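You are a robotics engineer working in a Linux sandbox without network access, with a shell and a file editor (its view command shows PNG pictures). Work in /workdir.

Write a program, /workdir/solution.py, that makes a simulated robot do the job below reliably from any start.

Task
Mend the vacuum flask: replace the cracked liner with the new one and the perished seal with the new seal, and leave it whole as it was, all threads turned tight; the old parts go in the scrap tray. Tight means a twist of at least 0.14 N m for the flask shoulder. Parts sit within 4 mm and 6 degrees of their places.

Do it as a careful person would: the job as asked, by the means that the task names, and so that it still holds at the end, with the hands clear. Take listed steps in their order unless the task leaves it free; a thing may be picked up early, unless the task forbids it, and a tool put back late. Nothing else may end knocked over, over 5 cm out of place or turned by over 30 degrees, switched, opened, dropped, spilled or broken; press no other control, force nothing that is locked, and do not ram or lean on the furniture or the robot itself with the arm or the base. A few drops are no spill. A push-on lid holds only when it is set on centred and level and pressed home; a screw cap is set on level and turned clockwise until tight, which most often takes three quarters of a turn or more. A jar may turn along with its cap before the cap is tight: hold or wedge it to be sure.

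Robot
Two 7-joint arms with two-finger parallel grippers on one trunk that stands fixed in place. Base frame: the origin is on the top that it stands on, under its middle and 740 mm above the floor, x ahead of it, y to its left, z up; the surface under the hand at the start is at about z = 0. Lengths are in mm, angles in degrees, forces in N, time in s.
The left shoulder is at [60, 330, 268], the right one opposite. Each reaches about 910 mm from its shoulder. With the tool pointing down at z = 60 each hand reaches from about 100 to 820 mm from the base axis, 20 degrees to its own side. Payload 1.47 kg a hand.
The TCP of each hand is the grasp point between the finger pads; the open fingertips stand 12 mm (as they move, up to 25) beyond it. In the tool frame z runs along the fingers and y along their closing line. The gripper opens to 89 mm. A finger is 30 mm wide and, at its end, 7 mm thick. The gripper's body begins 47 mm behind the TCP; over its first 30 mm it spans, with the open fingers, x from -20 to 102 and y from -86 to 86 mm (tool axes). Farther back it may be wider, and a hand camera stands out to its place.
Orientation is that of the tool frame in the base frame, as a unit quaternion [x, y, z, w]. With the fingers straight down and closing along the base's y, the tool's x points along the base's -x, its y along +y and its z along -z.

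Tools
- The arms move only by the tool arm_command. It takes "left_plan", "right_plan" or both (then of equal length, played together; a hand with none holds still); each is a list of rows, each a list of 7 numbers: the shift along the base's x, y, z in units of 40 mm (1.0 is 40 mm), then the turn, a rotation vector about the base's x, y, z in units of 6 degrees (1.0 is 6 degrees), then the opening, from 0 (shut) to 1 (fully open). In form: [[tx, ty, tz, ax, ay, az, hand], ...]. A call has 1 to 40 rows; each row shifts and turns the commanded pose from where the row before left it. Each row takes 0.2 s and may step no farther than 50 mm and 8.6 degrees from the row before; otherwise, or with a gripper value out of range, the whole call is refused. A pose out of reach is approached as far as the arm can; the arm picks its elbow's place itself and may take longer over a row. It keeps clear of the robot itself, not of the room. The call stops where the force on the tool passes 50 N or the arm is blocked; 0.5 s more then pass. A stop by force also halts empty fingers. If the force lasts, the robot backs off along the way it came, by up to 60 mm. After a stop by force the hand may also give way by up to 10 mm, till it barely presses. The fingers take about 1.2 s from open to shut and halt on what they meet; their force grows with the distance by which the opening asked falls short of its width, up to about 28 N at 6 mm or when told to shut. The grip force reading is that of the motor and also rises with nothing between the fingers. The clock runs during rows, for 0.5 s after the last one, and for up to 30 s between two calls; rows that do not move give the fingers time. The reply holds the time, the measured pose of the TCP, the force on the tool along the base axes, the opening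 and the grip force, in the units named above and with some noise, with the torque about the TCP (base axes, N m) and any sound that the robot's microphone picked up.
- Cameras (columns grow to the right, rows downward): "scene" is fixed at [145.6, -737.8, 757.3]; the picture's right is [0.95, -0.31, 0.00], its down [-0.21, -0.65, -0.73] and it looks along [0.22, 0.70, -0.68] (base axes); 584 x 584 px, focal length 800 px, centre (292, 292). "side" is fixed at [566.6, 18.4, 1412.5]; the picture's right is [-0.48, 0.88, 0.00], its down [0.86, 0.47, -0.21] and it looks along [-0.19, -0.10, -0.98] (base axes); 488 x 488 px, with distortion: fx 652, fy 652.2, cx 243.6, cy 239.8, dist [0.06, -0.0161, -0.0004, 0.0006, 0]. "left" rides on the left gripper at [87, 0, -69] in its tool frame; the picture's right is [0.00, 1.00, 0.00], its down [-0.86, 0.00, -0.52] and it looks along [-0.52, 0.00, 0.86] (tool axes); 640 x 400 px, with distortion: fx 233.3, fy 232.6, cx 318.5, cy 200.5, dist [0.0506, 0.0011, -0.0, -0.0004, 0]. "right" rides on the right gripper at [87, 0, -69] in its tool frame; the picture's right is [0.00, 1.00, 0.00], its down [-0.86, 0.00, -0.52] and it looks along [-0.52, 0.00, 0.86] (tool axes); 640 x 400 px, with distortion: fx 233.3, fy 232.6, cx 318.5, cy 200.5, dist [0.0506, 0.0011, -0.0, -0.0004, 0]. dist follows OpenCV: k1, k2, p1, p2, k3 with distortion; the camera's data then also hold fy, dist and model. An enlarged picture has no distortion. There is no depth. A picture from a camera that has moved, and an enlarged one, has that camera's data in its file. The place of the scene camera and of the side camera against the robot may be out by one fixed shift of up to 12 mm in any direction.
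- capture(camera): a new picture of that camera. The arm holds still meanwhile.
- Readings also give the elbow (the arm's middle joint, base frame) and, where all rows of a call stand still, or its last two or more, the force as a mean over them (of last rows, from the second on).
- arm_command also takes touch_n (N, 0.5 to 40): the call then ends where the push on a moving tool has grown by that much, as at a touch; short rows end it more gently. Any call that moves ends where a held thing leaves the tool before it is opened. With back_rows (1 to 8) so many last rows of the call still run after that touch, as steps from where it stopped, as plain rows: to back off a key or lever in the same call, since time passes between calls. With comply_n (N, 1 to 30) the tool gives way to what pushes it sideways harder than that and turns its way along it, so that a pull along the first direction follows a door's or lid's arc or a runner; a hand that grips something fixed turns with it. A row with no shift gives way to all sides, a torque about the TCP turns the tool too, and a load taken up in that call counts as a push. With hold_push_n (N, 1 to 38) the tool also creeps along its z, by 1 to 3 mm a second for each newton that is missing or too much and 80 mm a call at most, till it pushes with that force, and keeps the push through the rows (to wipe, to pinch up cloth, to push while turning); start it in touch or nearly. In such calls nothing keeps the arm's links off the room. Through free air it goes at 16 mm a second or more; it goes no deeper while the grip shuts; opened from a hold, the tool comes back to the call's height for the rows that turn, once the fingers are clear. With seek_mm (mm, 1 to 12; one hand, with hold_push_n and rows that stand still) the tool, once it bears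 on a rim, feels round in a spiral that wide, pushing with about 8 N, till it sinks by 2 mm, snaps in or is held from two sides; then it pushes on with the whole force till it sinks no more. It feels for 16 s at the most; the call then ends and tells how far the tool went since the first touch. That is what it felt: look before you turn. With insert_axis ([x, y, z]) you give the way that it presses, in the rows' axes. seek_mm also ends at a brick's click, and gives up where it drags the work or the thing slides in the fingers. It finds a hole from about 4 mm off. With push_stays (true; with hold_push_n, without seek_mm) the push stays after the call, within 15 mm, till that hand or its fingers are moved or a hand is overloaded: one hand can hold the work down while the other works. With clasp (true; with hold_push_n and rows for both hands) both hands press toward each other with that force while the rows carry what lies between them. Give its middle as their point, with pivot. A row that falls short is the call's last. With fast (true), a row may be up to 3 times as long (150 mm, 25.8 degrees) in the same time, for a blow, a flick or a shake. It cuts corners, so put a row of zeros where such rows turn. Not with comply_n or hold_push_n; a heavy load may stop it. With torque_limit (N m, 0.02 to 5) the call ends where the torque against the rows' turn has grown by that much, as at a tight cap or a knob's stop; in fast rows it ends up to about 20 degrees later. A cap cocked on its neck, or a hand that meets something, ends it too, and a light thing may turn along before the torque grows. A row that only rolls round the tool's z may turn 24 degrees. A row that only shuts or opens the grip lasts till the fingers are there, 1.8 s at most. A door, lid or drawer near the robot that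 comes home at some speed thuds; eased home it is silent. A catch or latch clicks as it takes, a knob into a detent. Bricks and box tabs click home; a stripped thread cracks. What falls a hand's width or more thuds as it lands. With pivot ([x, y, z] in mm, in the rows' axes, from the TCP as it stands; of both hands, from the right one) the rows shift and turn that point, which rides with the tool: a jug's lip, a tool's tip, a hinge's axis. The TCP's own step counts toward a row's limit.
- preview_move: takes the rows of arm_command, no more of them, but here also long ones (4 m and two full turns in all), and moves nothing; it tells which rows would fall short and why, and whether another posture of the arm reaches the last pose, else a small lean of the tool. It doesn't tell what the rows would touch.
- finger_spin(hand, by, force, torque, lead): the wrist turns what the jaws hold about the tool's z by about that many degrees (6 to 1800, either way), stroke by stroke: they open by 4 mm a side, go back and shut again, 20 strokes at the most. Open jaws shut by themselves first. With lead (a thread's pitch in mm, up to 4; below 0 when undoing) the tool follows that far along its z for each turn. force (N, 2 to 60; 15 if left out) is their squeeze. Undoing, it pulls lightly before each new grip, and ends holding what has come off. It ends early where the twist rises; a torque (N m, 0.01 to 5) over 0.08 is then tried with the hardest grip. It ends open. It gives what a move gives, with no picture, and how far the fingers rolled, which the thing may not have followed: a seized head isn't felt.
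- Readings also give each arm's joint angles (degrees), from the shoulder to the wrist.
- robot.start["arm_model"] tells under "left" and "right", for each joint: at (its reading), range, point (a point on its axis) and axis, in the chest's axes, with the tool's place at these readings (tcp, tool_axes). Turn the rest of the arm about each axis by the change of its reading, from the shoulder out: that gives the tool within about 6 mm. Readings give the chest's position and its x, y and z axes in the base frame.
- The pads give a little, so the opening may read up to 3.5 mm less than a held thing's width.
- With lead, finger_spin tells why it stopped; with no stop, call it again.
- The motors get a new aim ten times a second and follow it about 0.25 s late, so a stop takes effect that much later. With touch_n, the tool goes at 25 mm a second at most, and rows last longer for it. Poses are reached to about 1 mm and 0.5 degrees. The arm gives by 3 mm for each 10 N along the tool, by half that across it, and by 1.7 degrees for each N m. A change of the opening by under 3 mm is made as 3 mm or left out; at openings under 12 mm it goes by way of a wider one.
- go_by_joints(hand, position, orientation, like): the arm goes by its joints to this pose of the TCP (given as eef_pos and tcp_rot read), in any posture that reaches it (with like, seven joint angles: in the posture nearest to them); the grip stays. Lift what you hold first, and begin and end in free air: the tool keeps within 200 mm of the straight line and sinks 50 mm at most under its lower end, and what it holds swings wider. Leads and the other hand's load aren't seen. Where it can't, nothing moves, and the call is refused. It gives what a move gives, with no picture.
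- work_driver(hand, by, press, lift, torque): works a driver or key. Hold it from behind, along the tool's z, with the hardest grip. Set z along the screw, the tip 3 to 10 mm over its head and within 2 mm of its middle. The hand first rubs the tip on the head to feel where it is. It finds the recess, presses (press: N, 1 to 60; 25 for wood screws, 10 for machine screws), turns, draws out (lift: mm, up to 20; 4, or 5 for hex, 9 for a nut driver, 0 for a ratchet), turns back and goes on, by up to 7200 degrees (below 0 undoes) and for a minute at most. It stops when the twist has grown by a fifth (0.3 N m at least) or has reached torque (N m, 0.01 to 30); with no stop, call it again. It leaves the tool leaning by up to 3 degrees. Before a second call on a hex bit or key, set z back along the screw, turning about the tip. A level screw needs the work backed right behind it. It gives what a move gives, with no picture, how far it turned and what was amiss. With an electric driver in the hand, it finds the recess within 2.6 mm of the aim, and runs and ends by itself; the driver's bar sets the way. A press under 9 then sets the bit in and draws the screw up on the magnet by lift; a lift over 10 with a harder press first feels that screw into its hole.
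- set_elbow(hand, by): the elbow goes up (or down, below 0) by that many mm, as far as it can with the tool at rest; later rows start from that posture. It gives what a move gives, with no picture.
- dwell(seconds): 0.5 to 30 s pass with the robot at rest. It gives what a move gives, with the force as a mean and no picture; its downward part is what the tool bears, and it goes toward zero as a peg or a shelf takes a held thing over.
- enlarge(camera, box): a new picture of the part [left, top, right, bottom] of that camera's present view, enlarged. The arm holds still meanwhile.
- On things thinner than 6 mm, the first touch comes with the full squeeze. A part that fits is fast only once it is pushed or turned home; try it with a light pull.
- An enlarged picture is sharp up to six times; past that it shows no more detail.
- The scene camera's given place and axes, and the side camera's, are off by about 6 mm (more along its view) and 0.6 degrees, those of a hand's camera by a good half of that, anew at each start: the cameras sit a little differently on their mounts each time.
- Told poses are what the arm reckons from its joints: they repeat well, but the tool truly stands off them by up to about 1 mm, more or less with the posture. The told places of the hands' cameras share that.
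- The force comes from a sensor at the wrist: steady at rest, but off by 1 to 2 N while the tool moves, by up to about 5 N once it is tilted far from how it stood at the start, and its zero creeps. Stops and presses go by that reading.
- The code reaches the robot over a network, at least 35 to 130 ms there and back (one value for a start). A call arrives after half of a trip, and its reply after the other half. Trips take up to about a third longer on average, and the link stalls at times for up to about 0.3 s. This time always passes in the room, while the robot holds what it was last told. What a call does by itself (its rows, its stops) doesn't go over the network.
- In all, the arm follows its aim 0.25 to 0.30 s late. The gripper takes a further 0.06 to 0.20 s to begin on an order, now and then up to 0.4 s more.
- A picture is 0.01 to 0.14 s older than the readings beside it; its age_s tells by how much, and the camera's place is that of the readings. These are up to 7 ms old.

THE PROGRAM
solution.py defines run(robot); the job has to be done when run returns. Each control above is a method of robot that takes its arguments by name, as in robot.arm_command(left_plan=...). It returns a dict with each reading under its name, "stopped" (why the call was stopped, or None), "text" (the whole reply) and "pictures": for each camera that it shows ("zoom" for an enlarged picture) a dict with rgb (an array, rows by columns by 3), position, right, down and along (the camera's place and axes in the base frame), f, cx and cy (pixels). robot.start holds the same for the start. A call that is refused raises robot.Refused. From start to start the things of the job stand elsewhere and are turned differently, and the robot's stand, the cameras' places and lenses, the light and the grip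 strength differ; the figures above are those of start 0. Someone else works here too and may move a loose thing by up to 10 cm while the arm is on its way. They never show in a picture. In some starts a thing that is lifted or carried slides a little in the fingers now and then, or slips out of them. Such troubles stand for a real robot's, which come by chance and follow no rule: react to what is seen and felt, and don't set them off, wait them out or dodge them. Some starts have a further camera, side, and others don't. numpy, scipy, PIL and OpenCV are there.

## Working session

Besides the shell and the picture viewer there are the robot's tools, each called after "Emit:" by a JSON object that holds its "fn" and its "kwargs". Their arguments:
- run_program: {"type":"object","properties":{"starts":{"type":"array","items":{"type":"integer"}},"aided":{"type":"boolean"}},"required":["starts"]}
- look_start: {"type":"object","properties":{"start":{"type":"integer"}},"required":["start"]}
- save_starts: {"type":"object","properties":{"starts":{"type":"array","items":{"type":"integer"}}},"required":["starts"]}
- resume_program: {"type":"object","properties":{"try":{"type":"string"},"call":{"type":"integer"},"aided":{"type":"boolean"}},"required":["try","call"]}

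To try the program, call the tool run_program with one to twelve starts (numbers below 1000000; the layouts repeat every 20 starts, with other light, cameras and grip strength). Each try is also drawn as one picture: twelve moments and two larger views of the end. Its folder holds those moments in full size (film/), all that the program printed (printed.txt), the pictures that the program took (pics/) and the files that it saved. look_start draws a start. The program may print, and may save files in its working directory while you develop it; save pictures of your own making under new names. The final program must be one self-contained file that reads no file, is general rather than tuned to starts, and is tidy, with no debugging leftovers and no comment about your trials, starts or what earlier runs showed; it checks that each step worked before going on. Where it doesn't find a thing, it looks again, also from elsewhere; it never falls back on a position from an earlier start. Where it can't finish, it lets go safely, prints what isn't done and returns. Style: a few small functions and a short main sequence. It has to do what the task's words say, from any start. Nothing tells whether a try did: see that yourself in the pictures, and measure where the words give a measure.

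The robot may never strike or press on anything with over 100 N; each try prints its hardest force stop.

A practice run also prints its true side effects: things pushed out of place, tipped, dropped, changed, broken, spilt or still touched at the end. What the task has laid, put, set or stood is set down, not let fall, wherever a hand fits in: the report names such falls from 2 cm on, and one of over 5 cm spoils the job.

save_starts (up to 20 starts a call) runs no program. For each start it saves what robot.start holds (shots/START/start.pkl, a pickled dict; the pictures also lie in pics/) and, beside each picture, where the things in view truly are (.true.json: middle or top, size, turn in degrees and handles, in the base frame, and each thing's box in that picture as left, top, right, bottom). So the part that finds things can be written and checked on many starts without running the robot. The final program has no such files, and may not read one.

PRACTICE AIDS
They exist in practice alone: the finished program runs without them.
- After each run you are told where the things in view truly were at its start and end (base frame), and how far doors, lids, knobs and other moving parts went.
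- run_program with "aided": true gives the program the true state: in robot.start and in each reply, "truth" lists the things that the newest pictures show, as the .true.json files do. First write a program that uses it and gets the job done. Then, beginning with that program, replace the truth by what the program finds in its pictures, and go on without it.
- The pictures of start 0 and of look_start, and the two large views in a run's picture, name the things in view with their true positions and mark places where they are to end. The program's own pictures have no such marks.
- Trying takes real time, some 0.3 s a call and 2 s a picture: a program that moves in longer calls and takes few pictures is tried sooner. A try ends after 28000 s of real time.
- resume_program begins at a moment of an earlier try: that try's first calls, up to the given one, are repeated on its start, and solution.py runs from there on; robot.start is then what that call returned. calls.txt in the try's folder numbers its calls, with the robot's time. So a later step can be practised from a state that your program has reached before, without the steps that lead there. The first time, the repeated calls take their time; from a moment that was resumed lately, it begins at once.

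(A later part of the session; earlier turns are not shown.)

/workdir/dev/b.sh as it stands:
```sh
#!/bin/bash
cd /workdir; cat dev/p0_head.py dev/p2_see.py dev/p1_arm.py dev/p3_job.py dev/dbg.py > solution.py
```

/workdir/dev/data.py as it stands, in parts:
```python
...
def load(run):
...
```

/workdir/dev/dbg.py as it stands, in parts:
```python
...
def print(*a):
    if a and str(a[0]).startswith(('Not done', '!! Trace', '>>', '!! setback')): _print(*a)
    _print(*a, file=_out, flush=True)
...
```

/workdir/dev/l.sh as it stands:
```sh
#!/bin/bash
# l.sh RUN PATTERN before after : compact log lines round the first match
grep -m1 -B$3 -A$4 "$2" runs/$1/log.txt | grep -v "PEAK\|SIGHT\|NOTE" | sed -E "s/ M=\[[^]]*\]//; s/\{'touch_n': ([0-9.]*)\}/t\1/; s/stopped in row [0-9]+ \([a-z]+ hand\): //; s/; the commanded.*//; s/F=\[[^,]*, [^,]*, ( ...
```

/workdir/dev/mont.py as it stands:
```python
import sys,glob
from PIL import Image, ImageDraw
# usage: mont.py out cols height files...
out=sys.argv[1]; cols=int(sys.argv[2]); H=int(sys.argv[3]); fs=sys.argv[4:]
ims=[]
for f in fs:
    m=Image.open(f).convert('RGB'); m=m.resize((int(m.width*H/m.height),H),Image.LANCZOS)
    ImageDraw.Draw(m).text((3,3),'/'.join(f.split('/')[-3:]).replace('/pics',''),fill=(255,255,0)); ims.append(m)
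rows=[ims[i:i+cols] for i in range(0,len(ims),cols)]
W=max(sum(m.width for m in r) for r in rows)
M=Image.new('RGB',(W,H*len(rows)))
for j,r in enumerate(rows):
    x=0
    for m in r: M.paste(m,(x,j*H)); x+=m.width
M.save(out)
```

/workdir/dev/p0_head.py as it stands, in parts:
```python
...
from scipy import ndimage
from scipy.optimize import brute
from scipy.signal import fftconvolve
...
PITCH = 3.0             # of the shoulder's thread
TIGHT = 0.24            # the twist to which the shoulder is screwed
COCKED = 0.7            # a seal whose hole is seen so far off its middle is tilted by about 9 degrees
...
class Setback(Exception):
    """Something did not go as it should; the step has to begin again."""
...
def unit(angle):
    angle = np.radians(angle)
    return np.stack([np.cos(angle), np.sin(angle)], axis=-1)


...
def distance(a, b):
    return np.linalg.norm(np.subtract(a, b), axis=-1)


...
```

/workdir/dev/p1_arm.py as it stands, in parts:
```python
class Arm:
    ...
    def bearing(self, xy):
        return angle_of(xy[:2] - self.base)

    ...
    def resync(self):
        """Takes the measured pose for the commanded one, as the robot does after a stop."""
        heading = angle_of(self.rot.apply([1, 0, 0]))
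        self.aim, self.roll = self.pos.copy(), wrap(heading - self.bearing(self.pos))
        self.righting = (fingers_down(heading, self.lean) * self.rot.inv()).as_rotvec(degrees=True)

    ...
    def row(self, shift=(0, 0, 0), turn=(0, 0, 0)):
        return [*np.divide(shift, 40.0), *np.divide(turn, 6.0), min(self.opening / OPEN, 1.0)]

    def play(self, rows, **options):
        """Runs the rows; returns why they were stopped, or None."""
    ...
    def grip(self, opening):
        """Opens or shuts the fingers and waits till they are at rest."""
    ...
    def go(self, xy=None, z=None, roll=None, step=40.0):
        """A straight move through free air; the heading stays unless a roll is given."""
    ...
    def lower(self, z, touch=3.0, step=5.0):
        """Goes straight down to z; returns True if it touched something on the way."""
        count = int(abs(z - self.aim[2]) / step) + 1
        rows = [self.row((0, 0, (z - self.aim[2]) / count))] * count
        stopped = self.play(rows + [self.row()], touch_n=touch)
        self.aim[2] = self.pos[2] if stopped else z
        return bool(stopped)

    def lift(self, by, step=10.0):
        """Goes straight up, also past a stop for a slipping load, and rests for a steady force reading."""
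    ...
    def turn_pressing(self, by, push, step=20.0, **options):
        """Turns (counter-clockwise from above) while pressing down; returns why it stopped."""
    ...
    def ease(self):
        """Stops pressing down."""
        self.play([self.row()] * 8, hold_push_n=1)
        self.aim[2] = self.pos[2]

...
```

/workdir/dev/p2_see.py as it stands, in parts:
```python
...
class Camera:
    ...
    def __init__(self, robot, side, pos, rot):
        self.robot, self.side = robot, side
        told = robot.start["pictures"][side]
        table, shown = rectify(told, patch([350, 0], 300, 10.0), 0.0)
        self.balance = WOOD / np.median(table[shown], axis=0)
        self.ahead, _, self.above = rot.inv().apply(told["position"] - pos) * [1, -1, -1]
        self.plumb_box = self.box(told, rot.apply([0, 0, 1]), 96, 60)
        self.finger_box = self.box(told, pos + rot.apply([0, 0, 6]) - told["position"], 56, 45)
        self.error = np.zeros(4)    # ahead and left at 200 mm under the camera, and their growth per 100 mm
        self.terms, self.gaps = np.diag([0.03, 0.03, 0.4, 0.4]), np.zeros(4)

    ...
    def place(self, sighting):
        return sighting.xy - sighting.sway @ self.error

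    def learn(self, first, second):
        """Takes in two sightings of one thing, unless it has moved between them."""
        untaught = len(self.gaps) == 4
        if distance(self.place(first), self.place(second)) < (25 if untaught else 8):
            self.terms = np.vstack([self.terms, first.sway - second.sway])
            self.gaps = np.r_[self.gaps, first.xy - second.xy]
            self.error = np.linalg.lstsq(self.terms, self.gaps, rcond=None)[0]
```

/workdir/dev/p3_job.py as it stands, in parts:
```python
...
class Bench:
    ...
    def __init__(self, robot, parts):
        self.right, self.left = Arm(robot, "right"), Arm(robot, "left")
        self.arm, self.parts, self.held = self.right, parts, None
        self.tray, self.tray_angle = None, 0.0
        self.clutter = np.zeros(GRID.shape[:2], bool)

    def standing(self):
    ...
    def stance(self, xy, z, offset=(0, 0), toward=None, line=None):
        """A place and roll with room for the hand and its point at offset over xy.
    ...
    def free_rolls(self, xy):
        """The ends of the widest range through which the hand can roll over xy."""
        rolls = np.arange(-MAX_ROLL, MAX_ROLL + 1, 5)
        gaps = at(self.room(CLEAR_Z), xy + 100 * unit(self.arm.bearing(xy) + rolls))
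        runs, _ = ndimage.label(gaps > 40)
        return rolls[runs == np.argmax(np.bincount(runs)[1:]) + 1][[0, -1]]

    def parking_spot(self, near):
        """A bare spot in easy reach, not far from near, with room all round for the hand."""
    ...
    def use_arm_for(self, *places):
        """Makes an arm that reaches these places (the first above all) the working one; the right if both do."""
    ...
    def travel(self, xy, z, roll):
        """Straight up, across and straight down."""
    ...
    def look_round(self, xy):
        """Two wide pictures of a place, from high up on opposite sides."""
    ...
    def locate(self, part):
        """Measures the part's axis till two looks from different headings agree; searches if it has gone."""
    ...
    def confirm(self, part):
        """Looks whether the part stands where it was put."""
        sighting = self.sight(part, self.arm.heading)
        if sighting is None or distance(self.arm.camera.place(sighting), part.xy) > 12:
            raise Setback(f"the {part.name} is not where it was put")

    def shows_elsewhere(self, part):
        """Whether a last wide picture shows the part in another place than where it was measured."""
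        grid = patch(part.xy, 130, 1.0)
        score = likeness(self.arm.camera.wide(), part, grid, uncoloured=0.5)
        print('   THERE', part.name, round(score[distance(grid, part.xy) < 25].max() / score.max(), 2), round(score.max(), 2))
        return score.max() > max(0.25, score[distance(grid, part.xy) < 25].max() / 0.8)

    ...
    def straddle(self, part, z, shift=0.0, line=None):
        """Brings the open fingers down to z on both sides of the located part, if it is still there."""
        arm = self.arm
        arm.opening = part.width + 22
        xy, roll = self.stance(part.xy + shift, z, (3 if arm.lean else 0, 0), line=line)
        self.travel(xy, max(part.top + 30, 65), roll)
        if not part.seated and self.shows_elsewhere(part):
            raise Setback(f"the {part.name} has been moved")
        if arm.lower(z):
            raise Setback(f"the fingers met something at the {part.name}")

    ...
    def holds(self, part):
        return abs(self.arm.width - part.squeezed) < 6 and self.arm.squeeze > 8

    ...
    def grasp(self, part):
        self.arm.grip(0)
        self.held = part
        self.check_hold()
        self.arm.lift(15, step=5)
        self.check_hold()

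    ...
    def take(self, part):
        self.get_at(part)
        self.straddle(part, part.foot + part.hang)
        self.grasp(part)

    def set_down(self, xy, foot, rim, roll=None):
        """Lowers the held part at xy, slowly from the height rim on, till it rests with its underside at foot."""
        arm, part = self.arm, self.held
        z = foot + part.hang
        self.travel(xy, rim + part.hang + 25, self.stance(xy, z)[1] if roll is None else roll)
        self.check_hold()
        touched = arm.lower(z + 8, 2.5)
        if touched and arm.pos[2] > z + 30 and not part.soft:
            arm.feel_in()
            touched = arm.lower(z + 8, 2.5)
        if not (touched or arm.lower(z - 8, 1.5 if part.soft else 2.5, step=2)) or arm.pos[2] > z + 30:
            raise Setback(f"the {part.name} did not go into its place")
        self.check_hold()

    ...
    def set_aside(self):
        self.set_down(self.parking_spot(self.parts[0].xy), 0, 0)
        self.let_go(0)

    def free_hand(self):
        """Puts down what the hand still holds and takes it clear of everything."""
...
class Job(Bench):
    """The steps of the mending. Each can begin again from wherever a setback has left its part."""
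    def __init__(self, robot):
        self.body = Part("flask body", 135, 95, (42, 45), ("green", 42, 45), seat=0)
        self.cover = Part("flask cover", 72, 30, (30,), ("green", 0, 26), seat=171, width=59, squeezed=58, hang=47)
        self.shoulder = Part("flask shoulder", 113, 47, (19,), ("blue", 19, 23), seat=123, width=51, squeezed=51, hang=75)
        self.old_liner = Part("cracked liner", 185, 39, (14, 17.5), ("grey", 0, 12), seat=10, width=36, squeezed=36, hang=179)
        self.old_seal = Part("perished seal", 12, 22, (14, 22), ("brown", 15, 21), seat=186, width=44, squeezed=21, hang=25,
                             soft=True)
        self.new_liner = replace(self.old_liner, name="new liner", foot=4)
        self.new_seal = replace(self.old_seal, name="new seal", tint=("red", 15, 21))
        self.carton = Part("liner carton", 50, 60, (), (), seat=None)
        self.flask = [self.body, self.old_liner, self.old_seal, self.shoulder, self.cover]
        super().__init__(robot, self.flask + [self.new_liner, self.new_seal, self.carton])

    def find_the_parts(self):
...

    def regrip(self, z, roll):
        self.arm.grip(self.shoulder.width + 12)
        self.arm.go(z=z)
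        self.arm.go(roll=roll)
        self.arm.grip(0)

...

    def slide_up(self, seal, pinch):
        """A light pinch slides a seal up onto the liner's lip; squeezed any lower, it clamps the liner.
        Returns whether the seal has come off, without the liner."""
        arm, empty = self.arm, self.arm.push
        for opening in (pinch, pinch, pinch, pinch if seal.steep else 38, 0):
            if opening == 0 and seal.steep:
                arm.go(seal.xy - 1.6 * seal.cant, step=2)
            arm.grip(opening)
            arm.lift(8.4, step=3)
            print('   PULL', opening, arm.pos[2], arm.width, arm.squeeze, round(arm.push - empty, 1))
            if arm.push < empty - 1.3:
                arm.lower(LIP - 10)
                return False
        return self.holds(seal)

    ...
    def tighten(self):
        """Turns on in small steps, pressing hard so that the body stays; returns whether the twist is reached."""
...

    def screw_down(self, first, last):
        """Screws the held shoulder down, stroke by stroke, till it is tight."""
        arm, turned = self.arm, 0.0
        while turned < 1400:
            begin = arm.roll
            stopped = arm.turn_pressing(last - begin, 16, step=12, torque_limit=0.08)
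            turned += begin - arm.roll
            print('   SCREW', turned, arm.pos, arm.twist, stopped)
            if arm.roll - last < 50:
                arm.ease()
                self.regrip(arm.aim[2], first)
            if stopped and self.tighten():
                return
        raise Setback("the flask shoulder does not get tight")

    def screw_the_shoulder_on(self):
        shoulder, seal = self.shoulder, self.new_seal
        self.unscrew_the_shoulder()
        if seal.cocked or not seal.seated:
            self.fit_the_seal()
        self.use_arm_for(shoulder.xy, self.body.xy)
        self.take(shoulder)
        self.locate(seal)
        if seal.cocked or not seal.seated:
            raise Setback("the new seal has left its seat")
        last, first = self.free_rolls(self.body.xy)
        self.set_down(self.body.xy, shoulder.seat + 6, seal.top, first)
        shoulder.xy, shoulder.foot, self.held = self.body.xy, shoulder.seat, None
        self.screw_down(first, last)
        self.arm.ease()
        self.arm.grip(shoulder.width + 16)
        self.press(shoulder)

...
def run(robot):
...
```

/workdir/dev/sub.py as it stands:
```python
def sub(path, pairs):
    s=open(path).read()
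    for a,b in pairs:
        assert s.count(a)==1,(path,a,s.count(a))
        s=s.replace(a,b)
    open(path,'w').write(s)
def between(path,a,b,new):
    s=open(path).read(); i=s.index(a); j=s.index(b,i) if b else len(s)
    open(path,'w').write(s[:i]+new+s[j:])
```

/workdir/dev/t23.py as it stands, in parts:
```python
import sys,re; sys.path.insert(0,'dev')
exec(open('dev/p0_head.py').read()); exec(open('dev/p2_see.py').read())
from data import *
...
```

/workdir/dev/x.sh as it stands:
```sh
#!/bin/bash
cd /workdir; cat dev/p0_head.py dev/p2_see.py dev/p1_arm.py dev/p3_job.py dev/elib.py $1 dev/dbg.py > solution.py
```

```bash
cd /workdir && cat > /tmp/ed3.py <<'EOF'
import sys; sys.path.insert(0,'dev')
from sub import *
sub('dev/p3_job.py',[
("        self.tray, self.tray_angle = None, 0.0\n","        self.tray, self.tray_angle = None, 0.0\n        self.doubted = np.zeros(2)      # the last place that a part seemed to have left\n"),
(".max() / 0.8)",".max() / 0.6)"),
('''        if not part.seated and self.shows_elsewhere(part):
''','''        if not part.seated and distance(part.xy, self.doubted) > 5 and self.shows_elsewhere(part):
            self.doubted = part.xy
'''),
("        super().__init__(robot, self.flask","        self.undone = 0.0       # how far the shoulder is unscrewed\n        super().__init__(robot, self.flask"),
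])
between('dev/p3_job.py','    def regrip(self','    def slide_up','''    def regrip(self, roll):
        """Takes the shoulder anew, at the height to which its thread has brought it."""
        arm, shoulder = self.arm, self.shoulder
        arm.grip(shoulder.width + 12)
        arm.go(z=shoulder.seat + shoulder.hang + np.clip(self.undone, 0, THREAD) * PITCH / 360)
        arm.go(roll=roll)
        arm.grip(0)
        if not self.holds(shoulder):
            raise Setback("the flask shoulder is not in the hand")

    def turn_shoulder(self, by, push, **options):
        """Pressing down keeps the body from turning along. Returns why the turn was stopped."""
        begin = self.arm.roll
        stopped = self.arm.turn_pressing(by, push, **options)
        self.undone += self.arm.roll - begin
        return stopped

    def unscrew_the_shoulder(self):
        """The weight on a short lift tells when it is off."""
        shoulder = self.shoulder
        if not shoulder.seated:
            return
        self.use_arm_for(shoulder.xy)
        self.locate(shoulder)
        self.straddle(shoulder, shoulder.foot + shoulder.hang + 3)
        arm, empty, (first, last) = self.arm, self.arm.push, self.free_rolls(shoulder.xy)
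        while self.undone < 2 * THREAD:
            self.regrip(first)
            if self.undone < 36:
                self.turn_shoulder(36, 32, step=2)
            stopped = self.turn_shoulder(last - arm.roll if self.undone < THREAD else 30, 16, step=16, torque_limit=0.08)
            arm.ease()
            if stopped or self.undone > THREAD - 30:
                arm.lift(8, step=4)
                print('   UNSCREW', self.undone, stopped, arm.push - empty)
                if arm.push > empty - 2.4:
                    self.grasp(shoulder)
                    self.set_aside()
                    return self.confirm(shoulder)
                arm.lower(arm.aim[2] - 12, touch=4.5, step=3)
        self.undone = 0.0
        raise Setback("the flask shoulder does not come off")

''')
between('dev/p3_job.py','    def screw_down(self','    def screw_the_shoulder_on','''    def screw_down(self, first, last):
        """Screws the held shoulder down, stroke by stroke, till it is tight."""
        arm, self.undone = self.arm, THREAD
        while self.undone > -THREAD:
            stopped = self.turn_shoulder(last - arm.roll, 16, step=12, torque_limit=0.08)
            print('   SCREW', self.undone, arm.pos, arm.twist, stopped)
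            if arm.roll - last < 50:
                arm.ease()
                self.regrip(first)
            if stopped and self.tighten():
                self.undone = 0.0
                return
        self.undone = 0.0
        raise Setback("the flask shoulder does not get tight")

''')
sub('dev/p0_head.py',[("TIGHT = 0.24 ","THREAD = 730.0          # the turn from where it takes to where it is tight\nTIGHT = 0.24 ")])
EOF
python3 /tmp/ed3.py; dev/b.sh; grep -h "T flask shoulder" runs/066_start40/log.txt | tail -4;  W=150 dev/l.sh 066_start40 "'hold_push_n': 8" 3 3
```

```text
      T flask shoulder [352.0, -124.0, 166.0] yaw -2.0 tilt 0 [123.0, 209.0]
   SIGHT flask shoulder [349.87, -122.26] 
   SIGHT flask shoulder [350.23, -122.18] 
      T flask shoulder [351.0, -122.0, 166.0] yaw 9.0 tilt 0 [123.0, 209.0]
290 r 6  p=[347.2,-129.7,302.5] h=165 F-0.7 w=50.4 g=27.7 j=[37,-25,-2,129,-1,76,-129]
291 r 2  p=[347.8,-128.4,298.3] h=165 F-0.5 w=50.4 g=27.2 j=[37,-25,-2,129,-1,75,-129]
292 r 19 t2.5 p=[347.9,-128.9,234.5] h=165 F-0.8 w=50.4 g=27.7 j=[37,-23,-2,139,-1,65,-129] STOP the force on the tool changed by as much as was asked
293 r 3 {'hold_push_n': 8,'seek_mm': 3} p=[348.8,-127.5,214.1] h=166 F6.64 w=50.4 g=27.3 j=[38,-22,-2,141,-1,61,-130]
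294 r 2 t2.5 p=[349.6,-127.1,213.9] h=166 F1.0 w=50.4 g=27.2 j=[38,-22,-2,141,-1,61,-130] STOP the force on the tool changed by as much as was asked
295 r 27 {'hold_push_n': 16,'torque_limit': 0.08} p=[351.1,-124.4,211.0] h=-95 F13.8 w=50.4 g=27.8 j=[-5,-27,37,140,18,62,115]
```

```bash
cd /workdir && python3 - <<'EOF'
import sys; sys.path.insert(0,'dev')
from sub import *
sub('dev/p3_job.py',[("        arm.go(z=shoulder.seat + shoulder.hang + np.clip","        arm.lower(shoulder.seat + shoulder.hang + np.clip")])
EOF
dev/b.sh
```

```text
(no output)
```

Emit:
{"fn": "run_program", "kwargs": {"starts": [52,53,54,55,56,57,58,59,60,62,66,67], "aided": true}}

```text
start 52: the program ran to its end; ended at 735 s after 355 calls; force stops 0; side effects: none; picture: runs/067_start52/film.png
truly, at the start (base frame, mm): flask body middle [349.0, -80.0, 68.0], turned -110.0 degrees; new liner middle [530.0, -273.0, 96.0], turned -89.0 degrees; new seal middle [374.0, -228.0, 6.0], turned 31.0 degrees; flask cover middle [357.0, -56.0, 207.0], turned -110.0 degrees; flask shoulder middle [357.0, -56.0, 166.0], turned -110.0 degrees; scrap tray top [383.0, 250.0, 4.0], turned 90.0 degrees; scrap tray middle [383.0, 250.0, 18.0], turned -90.0 degrees; flask leaflet middle [642.0, 239.0, 133.0], turned -84.0 degrees
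truly, at the end (base frame, mm): flask body middle [350.0, -78.0, 68.0], turned -113.0 degrees; new liner middle [358.0, -55.0, 103.0], turned -78.0 degrees; new seal middle [359.0, -55.0, 192.0], turned 28.0 degrees; flask cover middle [360.0, -54.0, 207.0], turned -109.0 degrees; flask shoulder middle [359.0, -55.0, 166.0], turned -70.0 degrees; cracked liner middle [344.0, 256.0, 97.0], turned -54.0 degrees; perished seal middle [433.0, 255.0, 10.0], turned -65.0 degrees; scrap tray top [383.0, 250.0, 4.0], turned 90.0 degrees

start 53: the program ran to its end; ended at 807 s after 385 calls; force stops 0; side effects: none; picture: runs/067_start53/film.png
truly, at the start (base frame, mm): flask body middle [260.0, -56.0, 68.0], turned -109.0 degrees; new liner middle [516.0, -140.0, 96.0], turned -79.0 degrees; new seal middle [334.0, 80.0, 6.0], turned -58.0 degrees; flask cover middle [268.0, -32.0, 207.0], turned -109.0 degrees; flask shoulder middle [268.0, -32.0, 166.0], turned -109.0 degrees; scrap tray top [383.0, 300.0, 4.0], turned 90.0 degrees; liner carton middle [516.0, -140.0, 25.0], turned -79.0 degrees
truly, at the end (base frame, mm): flask body middle [264.0, -55.0, 68.0], turned -112.0 degrees; new liner middle [273.0, -33.0, 103.0], turned -69.0 degrees; new seal middle [273.0, -33.0, 192.0], turned -10.0 degrees; pouring ring middle [273.0, -32.0, 211.0], turned -79.0 degrees; cork stopper middle [273.0, -33.0, 207.0], turned -57.0 degrees; flask cover middle [274.0, -32.0, 207.0], turned -128.0 degrees; flask shoulder middle [273.0, -32.0, 166.0], turned -79.0 degrees; cracked liner middle [346.0, 298.0, 97.0], turned -48.0 degrees; perished seal middle [437.0, 305.0, 10.0], turned -85.0 degrees; scrap tray top [383.0, 300.0, 4.0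], turned 90.0 degrees

start 54: the program ran to its end; ended at 705 s after 342 calls; force stops 0; side effects: none; picture: runs/067_start54/film.png
truly, at the start (base frame, mm): flask body middle [395.0, -136.0, 68.0], turned -39.0 degrees; new liner middle [391.0, -330.0, 96.0], turned -80.0 degrees; new seal middle [233.0, -150.0, 6.0], turned -101.0 degrees; flask cover middle [375.0, -120.0, 207.0], turned -39.0 degrees; flask shoulder middle [375.0, -120.0, 166.0], turned -39.0 degrees; scrap tray top [333.0, 200.0, 4.0], turned 90.0 degrees; liner carton middle [391.0, -330.0, 25.0], turned -80.0 degrees; flask leaflet middle [560.0, 206.0, 133.0], turned -90.0 degrees; scrap tray middle [333.0, 200.0, 18.0], turned -90.0 degrees
truly, at the end (base frame, mm): flask body middle [402.0, -132.0, 68.0], turned -42.0 degrees; new liner middle [383.0, -116.0, 103.0], turned -68.0 degrees; new seal middle [383.0, -116.0, 192.0], turned 114.0 degrees; pouring ring middle [383.0, -115.0, 211.0], turned 0.0 degrees; cork stopper middle [384.0, -116.0, 207.0], turned 13.0 degrees; flask cover middle [383.0, -115.0, 207.0], turned -39.0 degrees; flask shoulder middle [383.0, -115.0, 166.0], turned 0.0 degrees; cracked liner middle [296.0, 205.0, 97.0], turned 16.0 degrees; perished seal middle [380.0, 200.0, 10.0], turned -113.0 degrees; scrap tray top [333.0, 200.0, 4.0], turned 90.0 degrees; liner carton middle [391.0, -330.0, 25.0], turned -80.0 degrees

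start 55: the program ran to its end; ended at 696 s after 347 calls; force stops 0; side effects: none; picture: runs/067_start55/film.png
truly, at the start (base frame, mm): flask body middle [273.0, -32.0, 68.0], turned -65.0 degrees; new liner middle [420.0, -300.0, 96.0], turned -127.0 degrees; new seal middle [315.0, -181.0, 6.0], turned -11.0 degrees; flask cover middle [262.0, -9.0, 207.0], turned -65.0 degrees; flask shoulder middle [262.0, -9.0, 166.0], turned -65.0 degrees; scrap tray top [383.0, 250.0, 4.0], turned 90.0 degrees; scrap tray middle [383.0, 250.0, 18.0], turned -90.0 degrees; flask leaflet middle [662.0, 105.0, 133.0], turned -91.0 degrees; liner carton middle [420.0, -300.0, 25.0], turned -127.0 degrees
truly, at the end (base frame, mm): flask body middle [278.0, -27.0, 68.0], turned -65.0 degrees; new liner middle [266.0, -4.0, 103.0], turned -85.0 degrees; new seal middle [267.0, -4.0, 192.0], turned -24.0 degrees; pouring ring middle [267.0, -4.0, 211.0], turned -22.0 degrees; cork stopper middle [266.0, -4.0, 207.0], turned -23.0 degrees; flask cover middle [267.0, -4.0, 207.0], turned -63.0 degrees; flask shoulder middle [267.0, -4.0, 166.0], turned -22.0 degrees; cracked liner middle [345.0, 255.0, 97.0], turned 4.0 degrees; perished seal middle [434.0, 255.0, 10.0], turned -25.0 degrees; scrap tray top [383.0, 250.0, 4.0], turned 90.0 degrees

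start 56: the program ran to its end; ended at 715 s after 347 calls; force stops 0; side effects: none; picture: runs/067_start56/film.png
truly, at the start (base frame, mm): flask body middle [303.0, -57.0, 68.0], turned -105.0 degrees; new liner middle [546.0, -155.0, 96.0], turned -89.0 degrees; new seal middle [408.0, -263.0, 6.0], turned -164.0 degrees; flask cover middle [309.0, -33.0, 207.0], turned -105.0 degrees; flask shoulder middle [309.0, -33.0, 166.0], turned -105.0 degrees; scrap tray top [383.0, 250.0, 4.0], turned 90.0 degrees; scrap tray middle [383.0, 250.0, 18.0], turned -90.0 degrees; flask leaflet middle [662.0, 171.0, 133.0], turned -90.0 degrees
truly, at the end (base frame, mm): flask body middle [304.0, -54.0, 68.0], turned -106.0 degrees; new liner middle [312.0, -29.0, 103.0], turned -71.0 degrees; new seal middle [312.0, -29.0, 192.0], turned -160.0 degrees; pouring ring middle [311.0, -30.0, 211.0], turned -58.0 degrees; cork stopper middle [312.0, -30.0, 207.0], turned -52.0 degrees; flask cover middle [312.0, -30.0, 207.0], turned -104.0 degrees; flask shoulder middle [311.0, -30.0, 166.0], turned -58.0 degrees; cracked liner middle [345.0, 250.0, 97.0], turned -54.0 degrees; perished seal middle [434.0, 251.0, 10.0], turned -88.0 degrees; scrap tray top [383.0, 250.0, 4.0], turned 90.0 degrees

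start 57: the program ran to its end; ended at 833 s after 416 calls; force stops 0; side effects: none; picture: runs/067_start57/film.png
truly, at the start (base frame, mm): flask body middle [274.0, 14.0, 68.0], turned -154.0 degrees; new liner middle [439.0, -234.0, 96.0], turned -73.0 degrees; new seal middle [230.0, -160.0, 6.0], turned 77.0 degrees; flask cover middle [297.0, 25.0, 207.0], turned -154.0 degrees; flask shoulder middle [297.0, 25.0, 166.0], turned -154.0 degrees; scrap tray top [333.0, 250.0, 4.0], turned 90.0 degrees; scrap tray middle [333.0, 250.0, 18.0], turned -90.0 degrees; flask leaflet middle [574.0, 108.0, 133.0], turned -92.0 degrees; liner carton middle [439.0, -234.0, 25.0], turned -73.0 degrees
truly, at the end (base frame, mm): flask body middle [281.0, 21.0, 68.0], turned -149.0 degrees; new liner middle [303.0, 34.0, 103.0], turned -38.0 degrees; new seal middle [303.0, 34.0, 192.0], turned 172.0 degrees; flask cover middle [302.0, 34.0, 207.0], turned -175.0 degrees; flask shoulder middle [302.0, 34.0, 166.0], turned -18.0 degrees; cracked liner middle [297.0, 255.0, 97.0], turned -106.0 degrees; perished seal middle [379.0, 254.0, 10.0], turned 151.0 degrees; scrap tray top [333.0, 250.0, 4.0], turned 90.0 degrees
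!! setback fit_the_seal the new seal does not sit level
!! setback put_the_cover_on the flask cover has been moved

start 58: the program ran to its end; ended at 732 s after 345 calls; force stops 0; side effects: none; picture: runs/067_start58/film.png
truly, at the start (base frame, mm): flask body middle [360.0, -105.0, 68.0], turned -89.0 degrees; new liner middle [510.0, -203.0, 96.0], turned -65.0 degrees; new seal middle [415.0, -320.0, 6.0], turned -124.0 degrees; flask cover middle [359.0, -79.0, 207.0], turned -89.0 degrees; flask shoulder middle [359.0, -79.0, 166.0], turned -89.0 degrees; scrap tray top [383.0, 250.0, 4.0], turned 90.0 degrees; scrap tray middle [383.0, 250.0, 18.0], turned -90.0 degrees; flask leaflet middle [644.0, 113.0, 133.0], turned -99.0 degrees
truly, at the end (base frame, mm): flask body middle [367.0, -101.0, 68.0], turned -79.0 degrees; new liner middle [363.0, -76.0, 103.0], turned -45.0 degrees; new seal middle [362.0, -76.0, 192.0], turned -46.0 degrees; pouring ring middle [363.0, -75.0, 211.0], turned -40.0 degrees; cork stopper middle [363.0, -75.0, 207.0], turned -38.0 degrees; flask cover middle [363.0, -76.0, 207.0], turned -88.0 degrees; flask shoulder middle [363.0, -76.0, 166.0], turned -40.0 degrees; cracked liner middle [345.0, 251.0, 97.0], turned -40.0 degrees; perished seal middle [434.0, 251.0, 10.0], turned -76.0 degrees; scrap tray top [383.0, 250.0, 4.0], turned 90.0 degrees; liner carton middle [510.0, -203.0, 25.0], turned -65.0 degrees

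start 59: the program ran to its end; ended at 944 s after 465 calls; force stops 0; side effects: none; picture: runs/067_start59/film.png
truly, at the start (base frame, mm): flask body middle [374.0, -107.0, 68.0], turned -85.0 degrees; new liner middle [275.0, -258.0, 96.0], turned -90.0 degrees; new seal middle [256.0, 4.0, 6.0], turned -4.0 degrees; flask cover middle [372.0, -82.0, 207.0], turned -85.0 degrees; flask shoulder middle [372.0, -82.0, 166.0], turned -85.0 degrees; scrap tray top [283.0, 250.0, 4.0], turned 90.0 degrees; flask leaflet middle [530.0, 234.0, 133.0], turned -92.0 degrees; scrap tray middle [283.0, 250.0, 18.0], turned -90.0 degrees; liner carton middle [275.0, -258.0, 25.0], turned -90.0 degrees
truly, at the end (base frame, mm): flask body middle [387.0, -101.0, 68.0], turned -60.0 degrees; new liner middle [152.0, -61.0, 93.0], turned -8.0 degrees; new seal middle [256.0, 4.0, 6.0], turned -4.0 degrees; flask cover middle [547.0, -195.0, 36.0], turned -95.0 degrees; flask shoulder middle [385.0, -391.0, 43.0], turned -151.0 degrees; cracked liner middle [246.0, 256.0, 97.0], turned -30.0 degrees; perished seal middle [335.0, 255.0, 10.0], turned -72.0 degrees; scrap tray top [283.0, 250.0, 4.0], turned 90.0 degrees; liner carton middle [275.0, -258.0, 25.0], turned -90.0 degrees; scrap tray middle [283.0, 250.0, 18.0], turned -90.0 degrees
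!! setback fit_the_liner the flask body could not be measured
!! setback fit_the_liner the flask body could not be measured
!! setback fit_the_liner the flask body could not be measured
!! setback fit_the_liner the flask body could not be measured
!! setback fit_the_liner the flask body could not be measured
!! setback fit_the_liner the flask body could not be measured
!! setback fit_the_liner the flask body could not be measured
!! setback fit_the_liner the flask body could not be measured
Not done: fit the liner, fit the seal, screw the shoulder on, put the cover on. Reason: the flask body could not be measured.

start 60: the program ran to its end; ended at 825 s after 393 calls; force stops 0; side effects: none; picture: runs/067_start60/film.png
truly, at the start (base frame, mm): flask body middle [357.0, -154.0, 68.0], turned -68.0 degrees; new liner middle [419.0, -347.0, 96.0], turned -122.0 degrees; new seal middle [169.0, -246.0, 6.0], turned 30.0 degrees; flask cover middle [348.0, -131.0, 207.0], turned -68.0 degrees; flask shoulder middle [348.0, -131.0, 166.0], turned -68.0 degrees; scrap tray top [383.0, 150.0, 4.0], turned 90.0 degrees; liner carton middle [419.0, -347.0, 25.0], turned -122.0 degrees; scrap tray middle [383.0, 150.0, 18.0], turned -90.0 degrees; flask leaflet middle [637.0, 69.0, 133.0], turned -84.0 degrees
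truly, at the end (base frame, mm): flask body middle [371.0, -145.0, 68.0], turned -49.0 degrees; new liner middle [354.0, -125.0, 103.0], turned -97.0 degrees; new seal middle [355.0, -126.0, 192.0], turned 82.0 degrees; flask cover middle [354.0, -126.0, 207.0], turned -64.0 degrees; flask shoulder middle [354.0, -126.0, 166.0], turned -5.0 degrees; cracked liner middle [340.0, 156.0, 97.0], turned -20.0 degrees; perished seal middle [430.0, 155.0, 10.0], turned 72.0 degrees; scrap tray top [383.0, 150.0, 4.0], turned 90.0 degrees; liner carton middle [419.0, -347.0, 25.0], turned -122.0 degrees

start 62: the program ran to its end; ended at 796 s after 385 calls; force stops 0; side effects: none; picture: runs/067_start62/film.png
truly, at the start (base frame, mm): flask body middle [181.0, 50.0, 68.0], turned -130.0 degrees; new liner middle [327.0, -299.0, 96.0], turned -99.0 degrees; new seal middle [323.0, 84.0, 6.0], turned 155.0 degrees; flask cover middle [198.0, 70.0, 207.0], turned -130.0 degrees; flask shoulder middle [198.0, 70.0, 166.0], turned -130.0 degrees; scrap tray top [283.0, 250.0, 4.0], turned 90.0 degrees; flask leaflet middle [518.0, 139.0, 133.0], turned -91.0 degrees
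truly, at the end (base frame, mm): flask body middle [188.0, 57.0, 68.0], turned -125.0 degrees; new liner middle [203.0, 78.0, 103.0], turned -51.0 degrees; new seal middle [203.0, 78.0, 192.0], turned -52.0 degrees; flask cover middle [203.0, 79.0, 207.0], turned -130.0 degrees; flask shoulder middle [202.0, 78.0, 166.0], turned -85.0 degrees; cracked liner middle [247.0, 256.0, 97.0], turned -71.0 degrees; perished seal middle [335.0, 255.0, 10.0], turned -179.0 degrees; scrap tray top [283.0, 250.0, 4.0], turned 90.0 degrees

start 66: the program ran to its end; ended at 1048 s after 561 calls; force stops 0; side effects: none; picture: runs/067_start66/film.png
truly, at the start (base frame, mm): flask body middle [232.0, 93.0, 68.0], turned -106.0 degrees; new liner middle [332.0, -186.0, 96.0], turned -92.0 degrees; new seal middle [325.0, -58.0, 6.0], turned 18.0 degrees; flask cover middle [239.0, 117.0, 207.0], turned -106.0 degrees; flask shoulder middle [239.0, 117.0, 166.0], turned -106.0 degrees; scrap tray top [333.0, 350.0, 4.0], turned 90.0 degrees
truly, at the end (base frame, mm): flask body middle [241.0, 95.0, 68.0], turned -90.0 degrees; new liner middle [241.0, 121.0, 103.0], turned -51.0 degrees; new seal middle [241.0, 121.0, 192.0], turned 93.0 degrees; pouring ring middle [309.0, 84.0, 25.0], turned -143.0 degrees; cork stopper middle [310.0, 82.0, 29.0], turned -125.0 degrees; flask cover middle [472.0, -5.0, 36.0], turned -179.0 degrees; flask shoulder middle [368.0, 40.0, 37.0], turned -98.0 degrees; cracked liner middle [292.0, 354.0, 97.0], turned -30.0 degrees; perished seal middle [380.0, 355.0, 10.0], turned 8.0 degrees; scrap tray top [333.0, 350.0, 4.0], turned 90.0 degrees; liner carton middle [332.0, -186.0, 25.0], turned -92.0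 degrees
!! setback unscrew_the_shoulder the right hand was held up on its way (stopped in row 9 (right hand): the held thing left the tool; the commanded pose is now the measured one)
!! setback fit_the_seal the new seal does not sit level
!! setback fit_the_seal the new seal has been moved
!! setback screw_the_shoulder_on the flask shoulder was not found
!! setback screw_the_shoulder_on the flask shoulder was not found
!! setback screw_the_shoulder_on the flask shoulder was not found
!! setback screw_the_shoulder_on the flask shoulder was not found
!! setback screw_the_shoulder_on the flask shoulder was not found
!! setback screw_the_shoulder_on the flask shoulder was not found
!! setback screw_the_shoulder_on the flask shoulder was not found
!! setback screw_the_shoulder_on the flask shoulder was not found
Not done: screw the shoulder on, put the cover on. Reason: the flask shoulder was not found.

start 67: the program ran to its end; ended at 737 s after 360 calls; force stops 0; side effects: none; picture: runs/067_start67/film.png
truly, at the start (base frame, mm): flask body middle [258.0, -64.0, 68.0], turned -69.0 degrees; new liner middle [497.0, -381.0, 96.0], turned -103.0 degrees; new seal middle [424.0, -229.0, 6.0], turned 75.0 degrees; flask cover middle [249.0, -40.0, 207.0], turned -69.0 degrees; flask shoulder middle [249.0, -40.0, 166.0], turned -69.0 degrees; scrap tray top [383.0, 150.0, 4.0], turned 90.0 degrees; scrap tray middle [383.0, 150.0, 18.0], turned -90.0 degrees; flask leaflet middle [634.0, -16.0, 133.0], turned -83.0 degrees
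truly, at the end (base frame, mm): flask body middle [277.0, -46.0, 68.0], turned -44.0 degrees; new liner middle [260.0, -28.0, 103.0], turned -34.0 degrees; new seal middle [259.0, -28.0, 192.0], turned 105.0 degrees; flask cover middle [258.0, -28.0, 207.0], turned -68.0 degrees; flask shoulder middle [259.0, -28.0, 166.0], turned -5.0 degrees; cracked liner middle [344.0, 159.0, 97.0], turned -43.0 degrees; scrap tray top [383.0, 150.0, 4.0], turned 90.0 degrees
```

```bash
cd /workdir; grep "SIGHT flask body\|PEAK\|enlarge locate:flask body" runs/067_start59/log.txt | sed -n '/flask body/,$p' | head -24 | cut -c1-100 | tr '\n' ';'; echo; W=150 dev/l.sh 067_start66 "left the tool" 8 1 | sed -E 's/ j=\[.*\]//' | cut -c1-110; python3 - <<'EOF'
import pickle,glob,subprocess
L=pickle.load(open('runs/067_start59/log.pkl','rb')); P=sorted(glob.glob('runs/067_start59/pics/*.png')); P=[p for p in P if '/000_' not in p]
print(len(L),len(P))
f=[p for e,p in zip(L,P) if e['tag']=='locate:flask body'][:4]
subprocess.run(['python3','dev/mont.py','/tmp/m.png','2','330']+f)
EOF
```

```text
 170 r enlarge locate:flask body;   PEAK sight [368.1 -81.6] 0.57;   SIGHT flask body [369.44, -80.18] ; 172 r enlarge locate:flask body;   PEAK sight [382.  -72.4] 0.6;   SIGHT flask body [377.32, -74.6] ; 174 r enlarge locate:flask body;   PEAK sight [368.3 -81.2] 0.57;   SIGHT flask body [369.58, -80.1] ; 177 r enlarge locate:flask body;   PEAK sight [382.2 -72.3] 0.6;   SIGHT flask body [377.36, -74.59] ; 179 r enlarge locate:flask body;   PEAK sight [368.4 -81.2] 0.58;   SIGHT flask body [369.65, -79.9] ; 181 r enlarge locate:flask body;   PEAK sight [382.2 -72.1] 0.61;   SIGHT flask body [377.66, -74.46] ; 183 r enlarge locate:flask body;   PEAK sight [368.1 -81.7] 0.57;   SIGHT flask body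 [369.4, -79.84] ;   PEAK parking_spot [150. -60.] 108.48;   PEAK sight [147.  -64.8] 0.8;   PEAK sight [143.9 -55.2] 0.79;
59 r 22 {'hold_push_n': 16,'torque_limit': 0.08} p=[241.3,120.0,203.0] h=161 F0.5 w=51.5 g=27.6 STOP the torqu
60 r 8 {'hold_push_n': 1} p=[241.2,120.2,203.1] h=161 F1.06 w=51.5 g=26.6
61 r 6  p=[241.3,119.9,211.5] h=161 F-0.89 w=51.5 g=27.4
UNSCREW 743.0568466534975 the torque grew by the amount asked
62 r 3  p=[241.3,119.9,211.4] h=161 F-0.96 w=51.5 g=27.1
63 r 7  p=[241.2,120.2,226.2] h=161 F-0.74 w=51.5 g=28.0
64 r 6  p=[240.7,120.1,303.5] h=161 F-0.6 w=51.5 g=27.9
65 r 17  p=[392.1,-2.2,303.0] h=92 F0.0 w=25.0 g=1.6 STOP the held thing left the tool
105 105
```

View /tmp/m.png

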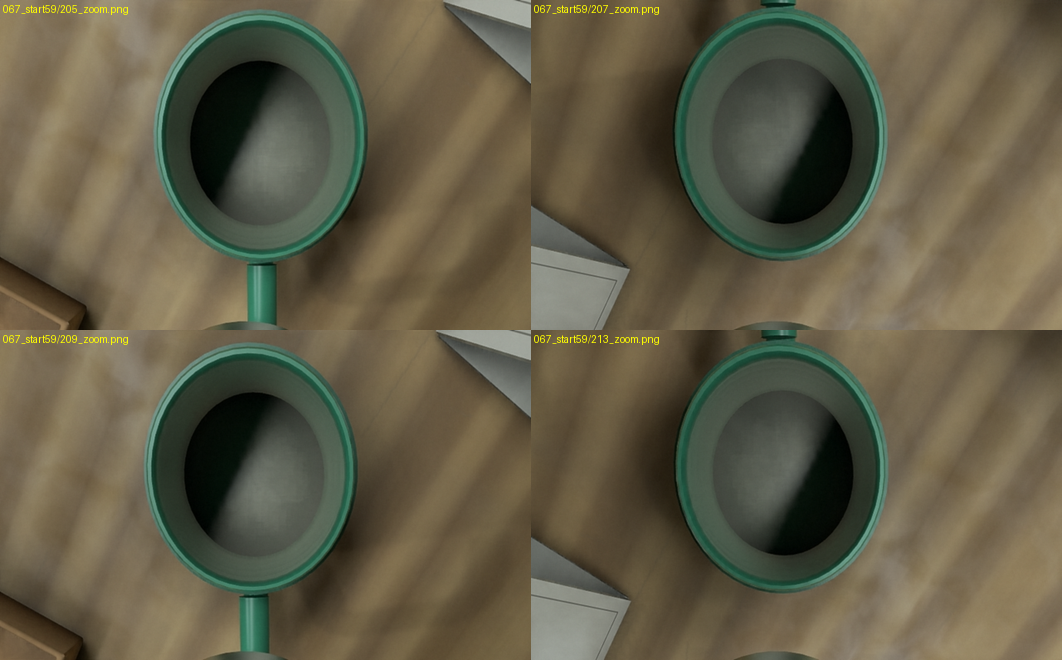

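```bash
cd /workdir && grep -h "LOCATED\|PEAK sight\|SIGHT" runs/067_start59/log.txt | head -52 | cut -c1-110 | sed -E 's/^ +//' | paste - - | cut -c1-200;  W=150 dev/l.sh 067_start59 "enlarge locate:flask body" 2 6 | cut -c1-100
```

```text
PEAK sight [364.6 -83.2] 0.74	SIGHT flask cover [364.6, -85.07] 
PEAK sight [372.4 -78.5] 0.52	SIGHT flask cover [374.36, -78.47] 
PEAK sight [362.9 -85.4] 0.76	SIGHT flask cover [369.48, -81.76] 
LOCATED flask cover [369.49, -81.78] err [-2.5  0.2] cam [-0.44, 5.88, 0.0, 0.0]	PEAK sight [ 545.6 -186. ] 0.43
SIGHT flask cover [545.95, -191.37] 	PEAK sight [365.9 -84.8] 0.81
SIGHT flask shoulder [370.17, -81.34] 	PEAK sight [377.4 -76.5] 0.81
SIGHT flask shoulder [371.87, -79.83] 	LOCATED flask shoulder [371.01, -80.59] err [-1.   1.4] cam [-0.5, 6.18, 0.42, -2.0]
PEAK sight [ 378.4 -384. ] 0.89	SIGHT flask shoulder [381.89, -387.64] 
PEAK sight [372.8 -75.8] 0.72	SIGHT perished seal [372.91, -75.74] [-1.08, -0.72]
PEAK sight [374.7 -82.3] 0.71	SIGHT perished seal [375.46, -82.34] [0.2, 0.1]
LOCATED perished seal [374.19, -79.04] err [ 0.2 -0. ] cam [0.56, 3.49, -0.0, -0.01]	PEAK sight [338.6 255.6] 0.77
SIGHT perished seal [335.67, 254.66] [0.0, 0.0]	PEAK sight [373. -76.] 0.83
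SIGHT cracked liner [373.74, -79.35] 	PEAK sight [374.9 -82.4] 0.95
SIGHT cracked liner [373.36, -79.05] 	LOCATED cracked liner [373.55, -79.2] err [-0.5 -0.2] cam [0.62, 3.36, 0.03, -0.09]
PEAK sight [242.6 258. ] 0.67	SIGHT cracked liner [245.21, 255.99] 
PEAK sight [ 268.  -258.6] 0.78	SIGHT new liner [273.81, -256.87] 
PEAK sight [ 281.6 -255.1] 0.77	SIGHT new liner [274.87, -256.8] 
LOCATED new liner [274.34, -256.83] err [-0.7  1.2] cam [-0.49, 6.29, 0.37, -2.39]	PEAK sight [368.1 -81.6] 0.57
SIGHT flask body [369.44, -80.18] 	PEAK sight [382.  -72.4] 0.6
SIGHT flask body [377.32, -74.6] 	PEAK sight [368.3 -81.2] 0.57
SIGHT flask body [369.58, -80.1] 	PEAK sight [382.2 -72.3] 0.6
SIGHT flask body [377.36, -74.59] 	PEAK sight [368.4 -81.2] 0.58
SIGHT flask body [369.65, -79.9] 	PEAK sight [382.2 -72.1] 0.61
SIGHT flask body [377.66, -74.46] 	PEAK sight [368.1 -81.7] 0.57
SIGHT flask body [369.4, -79.84] 	PEAK sight [147.  -64.8] 0.8
SIGHT new liner [149.93, -58.81] 	PEAK sight [143.9 -55.2] 0.79
168 r 13  p=[412.4,-158.2,381.3] h=120 F-1.8 w=35.1 g=28.3 j=[71,-21,-35,108,-12,89,-82]
169 r go_by_joints  p=[412.5,-158.1,380.9] h=120 F-1.6 w=35.1 g=28.4 j=[29,-16,-2,108,-1,87,-94]
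170 r enlarge locate:flask body
T new liner [413.0,-158.0,294.0] yaw 10.0 tilt 0 [202.0,387.0]
171 r 23  p=[330.2,-0.1,380.2] h=-60 F-1.8 w=35.1 g=28.3 j=[16,-11,30,102,6,88,106]
172 r enlarge locate:flask body
T new liner [331.0,-2.0,294.0] yaw -170.0 tilt 0 [201.0,387.0]
```

```bash
cd /workdir && python3 - <<'EOF'
import sys; sys.path.insert(0,'dev')
from sub import *
between('dev/p2_see.py','    def learn(self',None,'''    def learn(self, first, second):
        """Takes in two sightings of one thing; a pair that disagrees with the rest counts for little."""
        if distance(self.place(first), self.place(second)) < 25:
            self.terms = np.vstack([self.terms, first.sway - second.sway])
            self.gaps = np.r_[self.gaps, first.xy - second.xy]
            self.error = least_squares(lambda error: self.terms @ error - self.gaps, self.error, loss="soft_l1").x
''')
sub('dev/p2_see.py',[("np.diag([0.03, 0.03, 0.4, 0.4])","np.diag([0.03, 0.03, 1.0, 1.0])")])
sub('dev/p0_head.py',[("import brute","import brute, least_squares")])
EOF
cat runs/06[67]_*/log.txt | grep LOCATED | sed -E 's/.*LOCATED (\w+ \w+) .* err \[ *(\S+) +(\S+) *\].*/\1 \2 \3/' | awk '{e=sqrt($3*$3+$4*$4); k=$1" "$2; n[k]++; s[k]+=e*e; if(e>m[k]) m[k]=e} END{for(k in n) print k, n[k], sqrt(s[k]/n[k]), m[k]}'; grep -h "PEAK sight" -A1 runs/06[67]_*/log.txt | grep -v "^--" | paste - - | sed -E 's/.*\] (\S+)\s+SIGHT (\w+ \w+).*/\2 \1/' | grep -v PEAK | awk '{k=$1" "$2; n[k]++; s[k]+=$3; if(!(k in m)||$3<m[k]) m[k]=$3} END{for(k in n) print k, n[k], s[k]/n[k], m[k]}'
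```

```text
new seal 104 1.18261 3.15753
new liner 59 1.15707 2.5
cracked liner 24 1.3351 2.50599
flask body 23 1.19528 2.18403
flask shoulder 75 1.45465 3.40147
perished seal 24 1.37976 2.02485
flask cover 50 1.24828 2.8178
new seal 208 0.842837 0.24
new liner 141 0.813475 0.69
cracked liner 72 0.808056 0.49
flask body 102 0.62098 0.52
flask shoulder 173 0.883179 0.73
perished seal 76 0.701053 0.45
flask cover 155 0.639032 0.39
```

```bash
cd /workdir && python3 - <<'EOF'
import sys; sys.path.insert(0,'dev')
from sub import *
sub('dev/p3_job.py',[("self.stance(xy, z)[1] if roll is None else roll","self.stance(xy, z, toward=arm.heading)[1] if roll is None else roll")])
EOF
cat > dev/e21.py <<'EOF'


rng = np.random.default_rng()
def drop(job, part, step, z):
    arm = job.arm; robot = arm.robot; before = robot.T[part.name]['tilt'] if robot.T[part.name]['tilt'] > 90 else 0
    spot = job.parking_spot(arm.base + [350, 0]); d = unit(arm.bearing(spot) + 90)
    job.travel(spot - 5 * step * d, max(z, 300), 0); arm.go(z=z)
    rows = [arm.row((*(step * d), 0))] * 3
    arm.opening = part.width + 20
    arm.play(rows + [arm.row((*(step * d), 0))] * 5 + [arm.row()] * 14); arm.resync(); at_ = arm.pos.copy()
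    job.held = None
    arm.go(z=400)
    for c in ('scene', arm.side): robot.capture(camera=c)
    t = robot.T[part.name]
    print('>> drop', part.name[-5:], 'v', step * 5, 'h', round(z - part.hang), 'went', round(distance(t['centre'][:2], spot)), 'tilt', abs(t['tilt'] - before))
    part.xy, part.foot = np.array(t['centre'][:2]), 0
    return t['tilt'] < 5 or t['tilt'] > 175 and part is not job.shoulder
def run(robot):
    job, troubles = Job(robot), (Setback, robot.Refused)
    job.find_the_parts()
    def trial(part, speeds, z):
        for v in speeds:
            job.use_arm_for(part.xy); job.take(part)
            if not drop(job, part, v, z): return job.look_round(part.xy)
    def ring(): trial(job.new_seal, [0, 12, 12, 20, 20, 40, 40], 260)
    def cover(): trial(job.cover, [0, 12, 12, 20, 40], 290)
    def shoulder(): job.unscrew_the_shoulder(); trial(job.shoulder, [0, 12, 12, 20], 290)
    for step in (ring, cover, shoulder):
        try: step()
        except troubles as e: print('>> failed', step.__name__, e); job.free_hand()
EOF
dev/x.sh dev/e21.py
```

```text
(no output)
```

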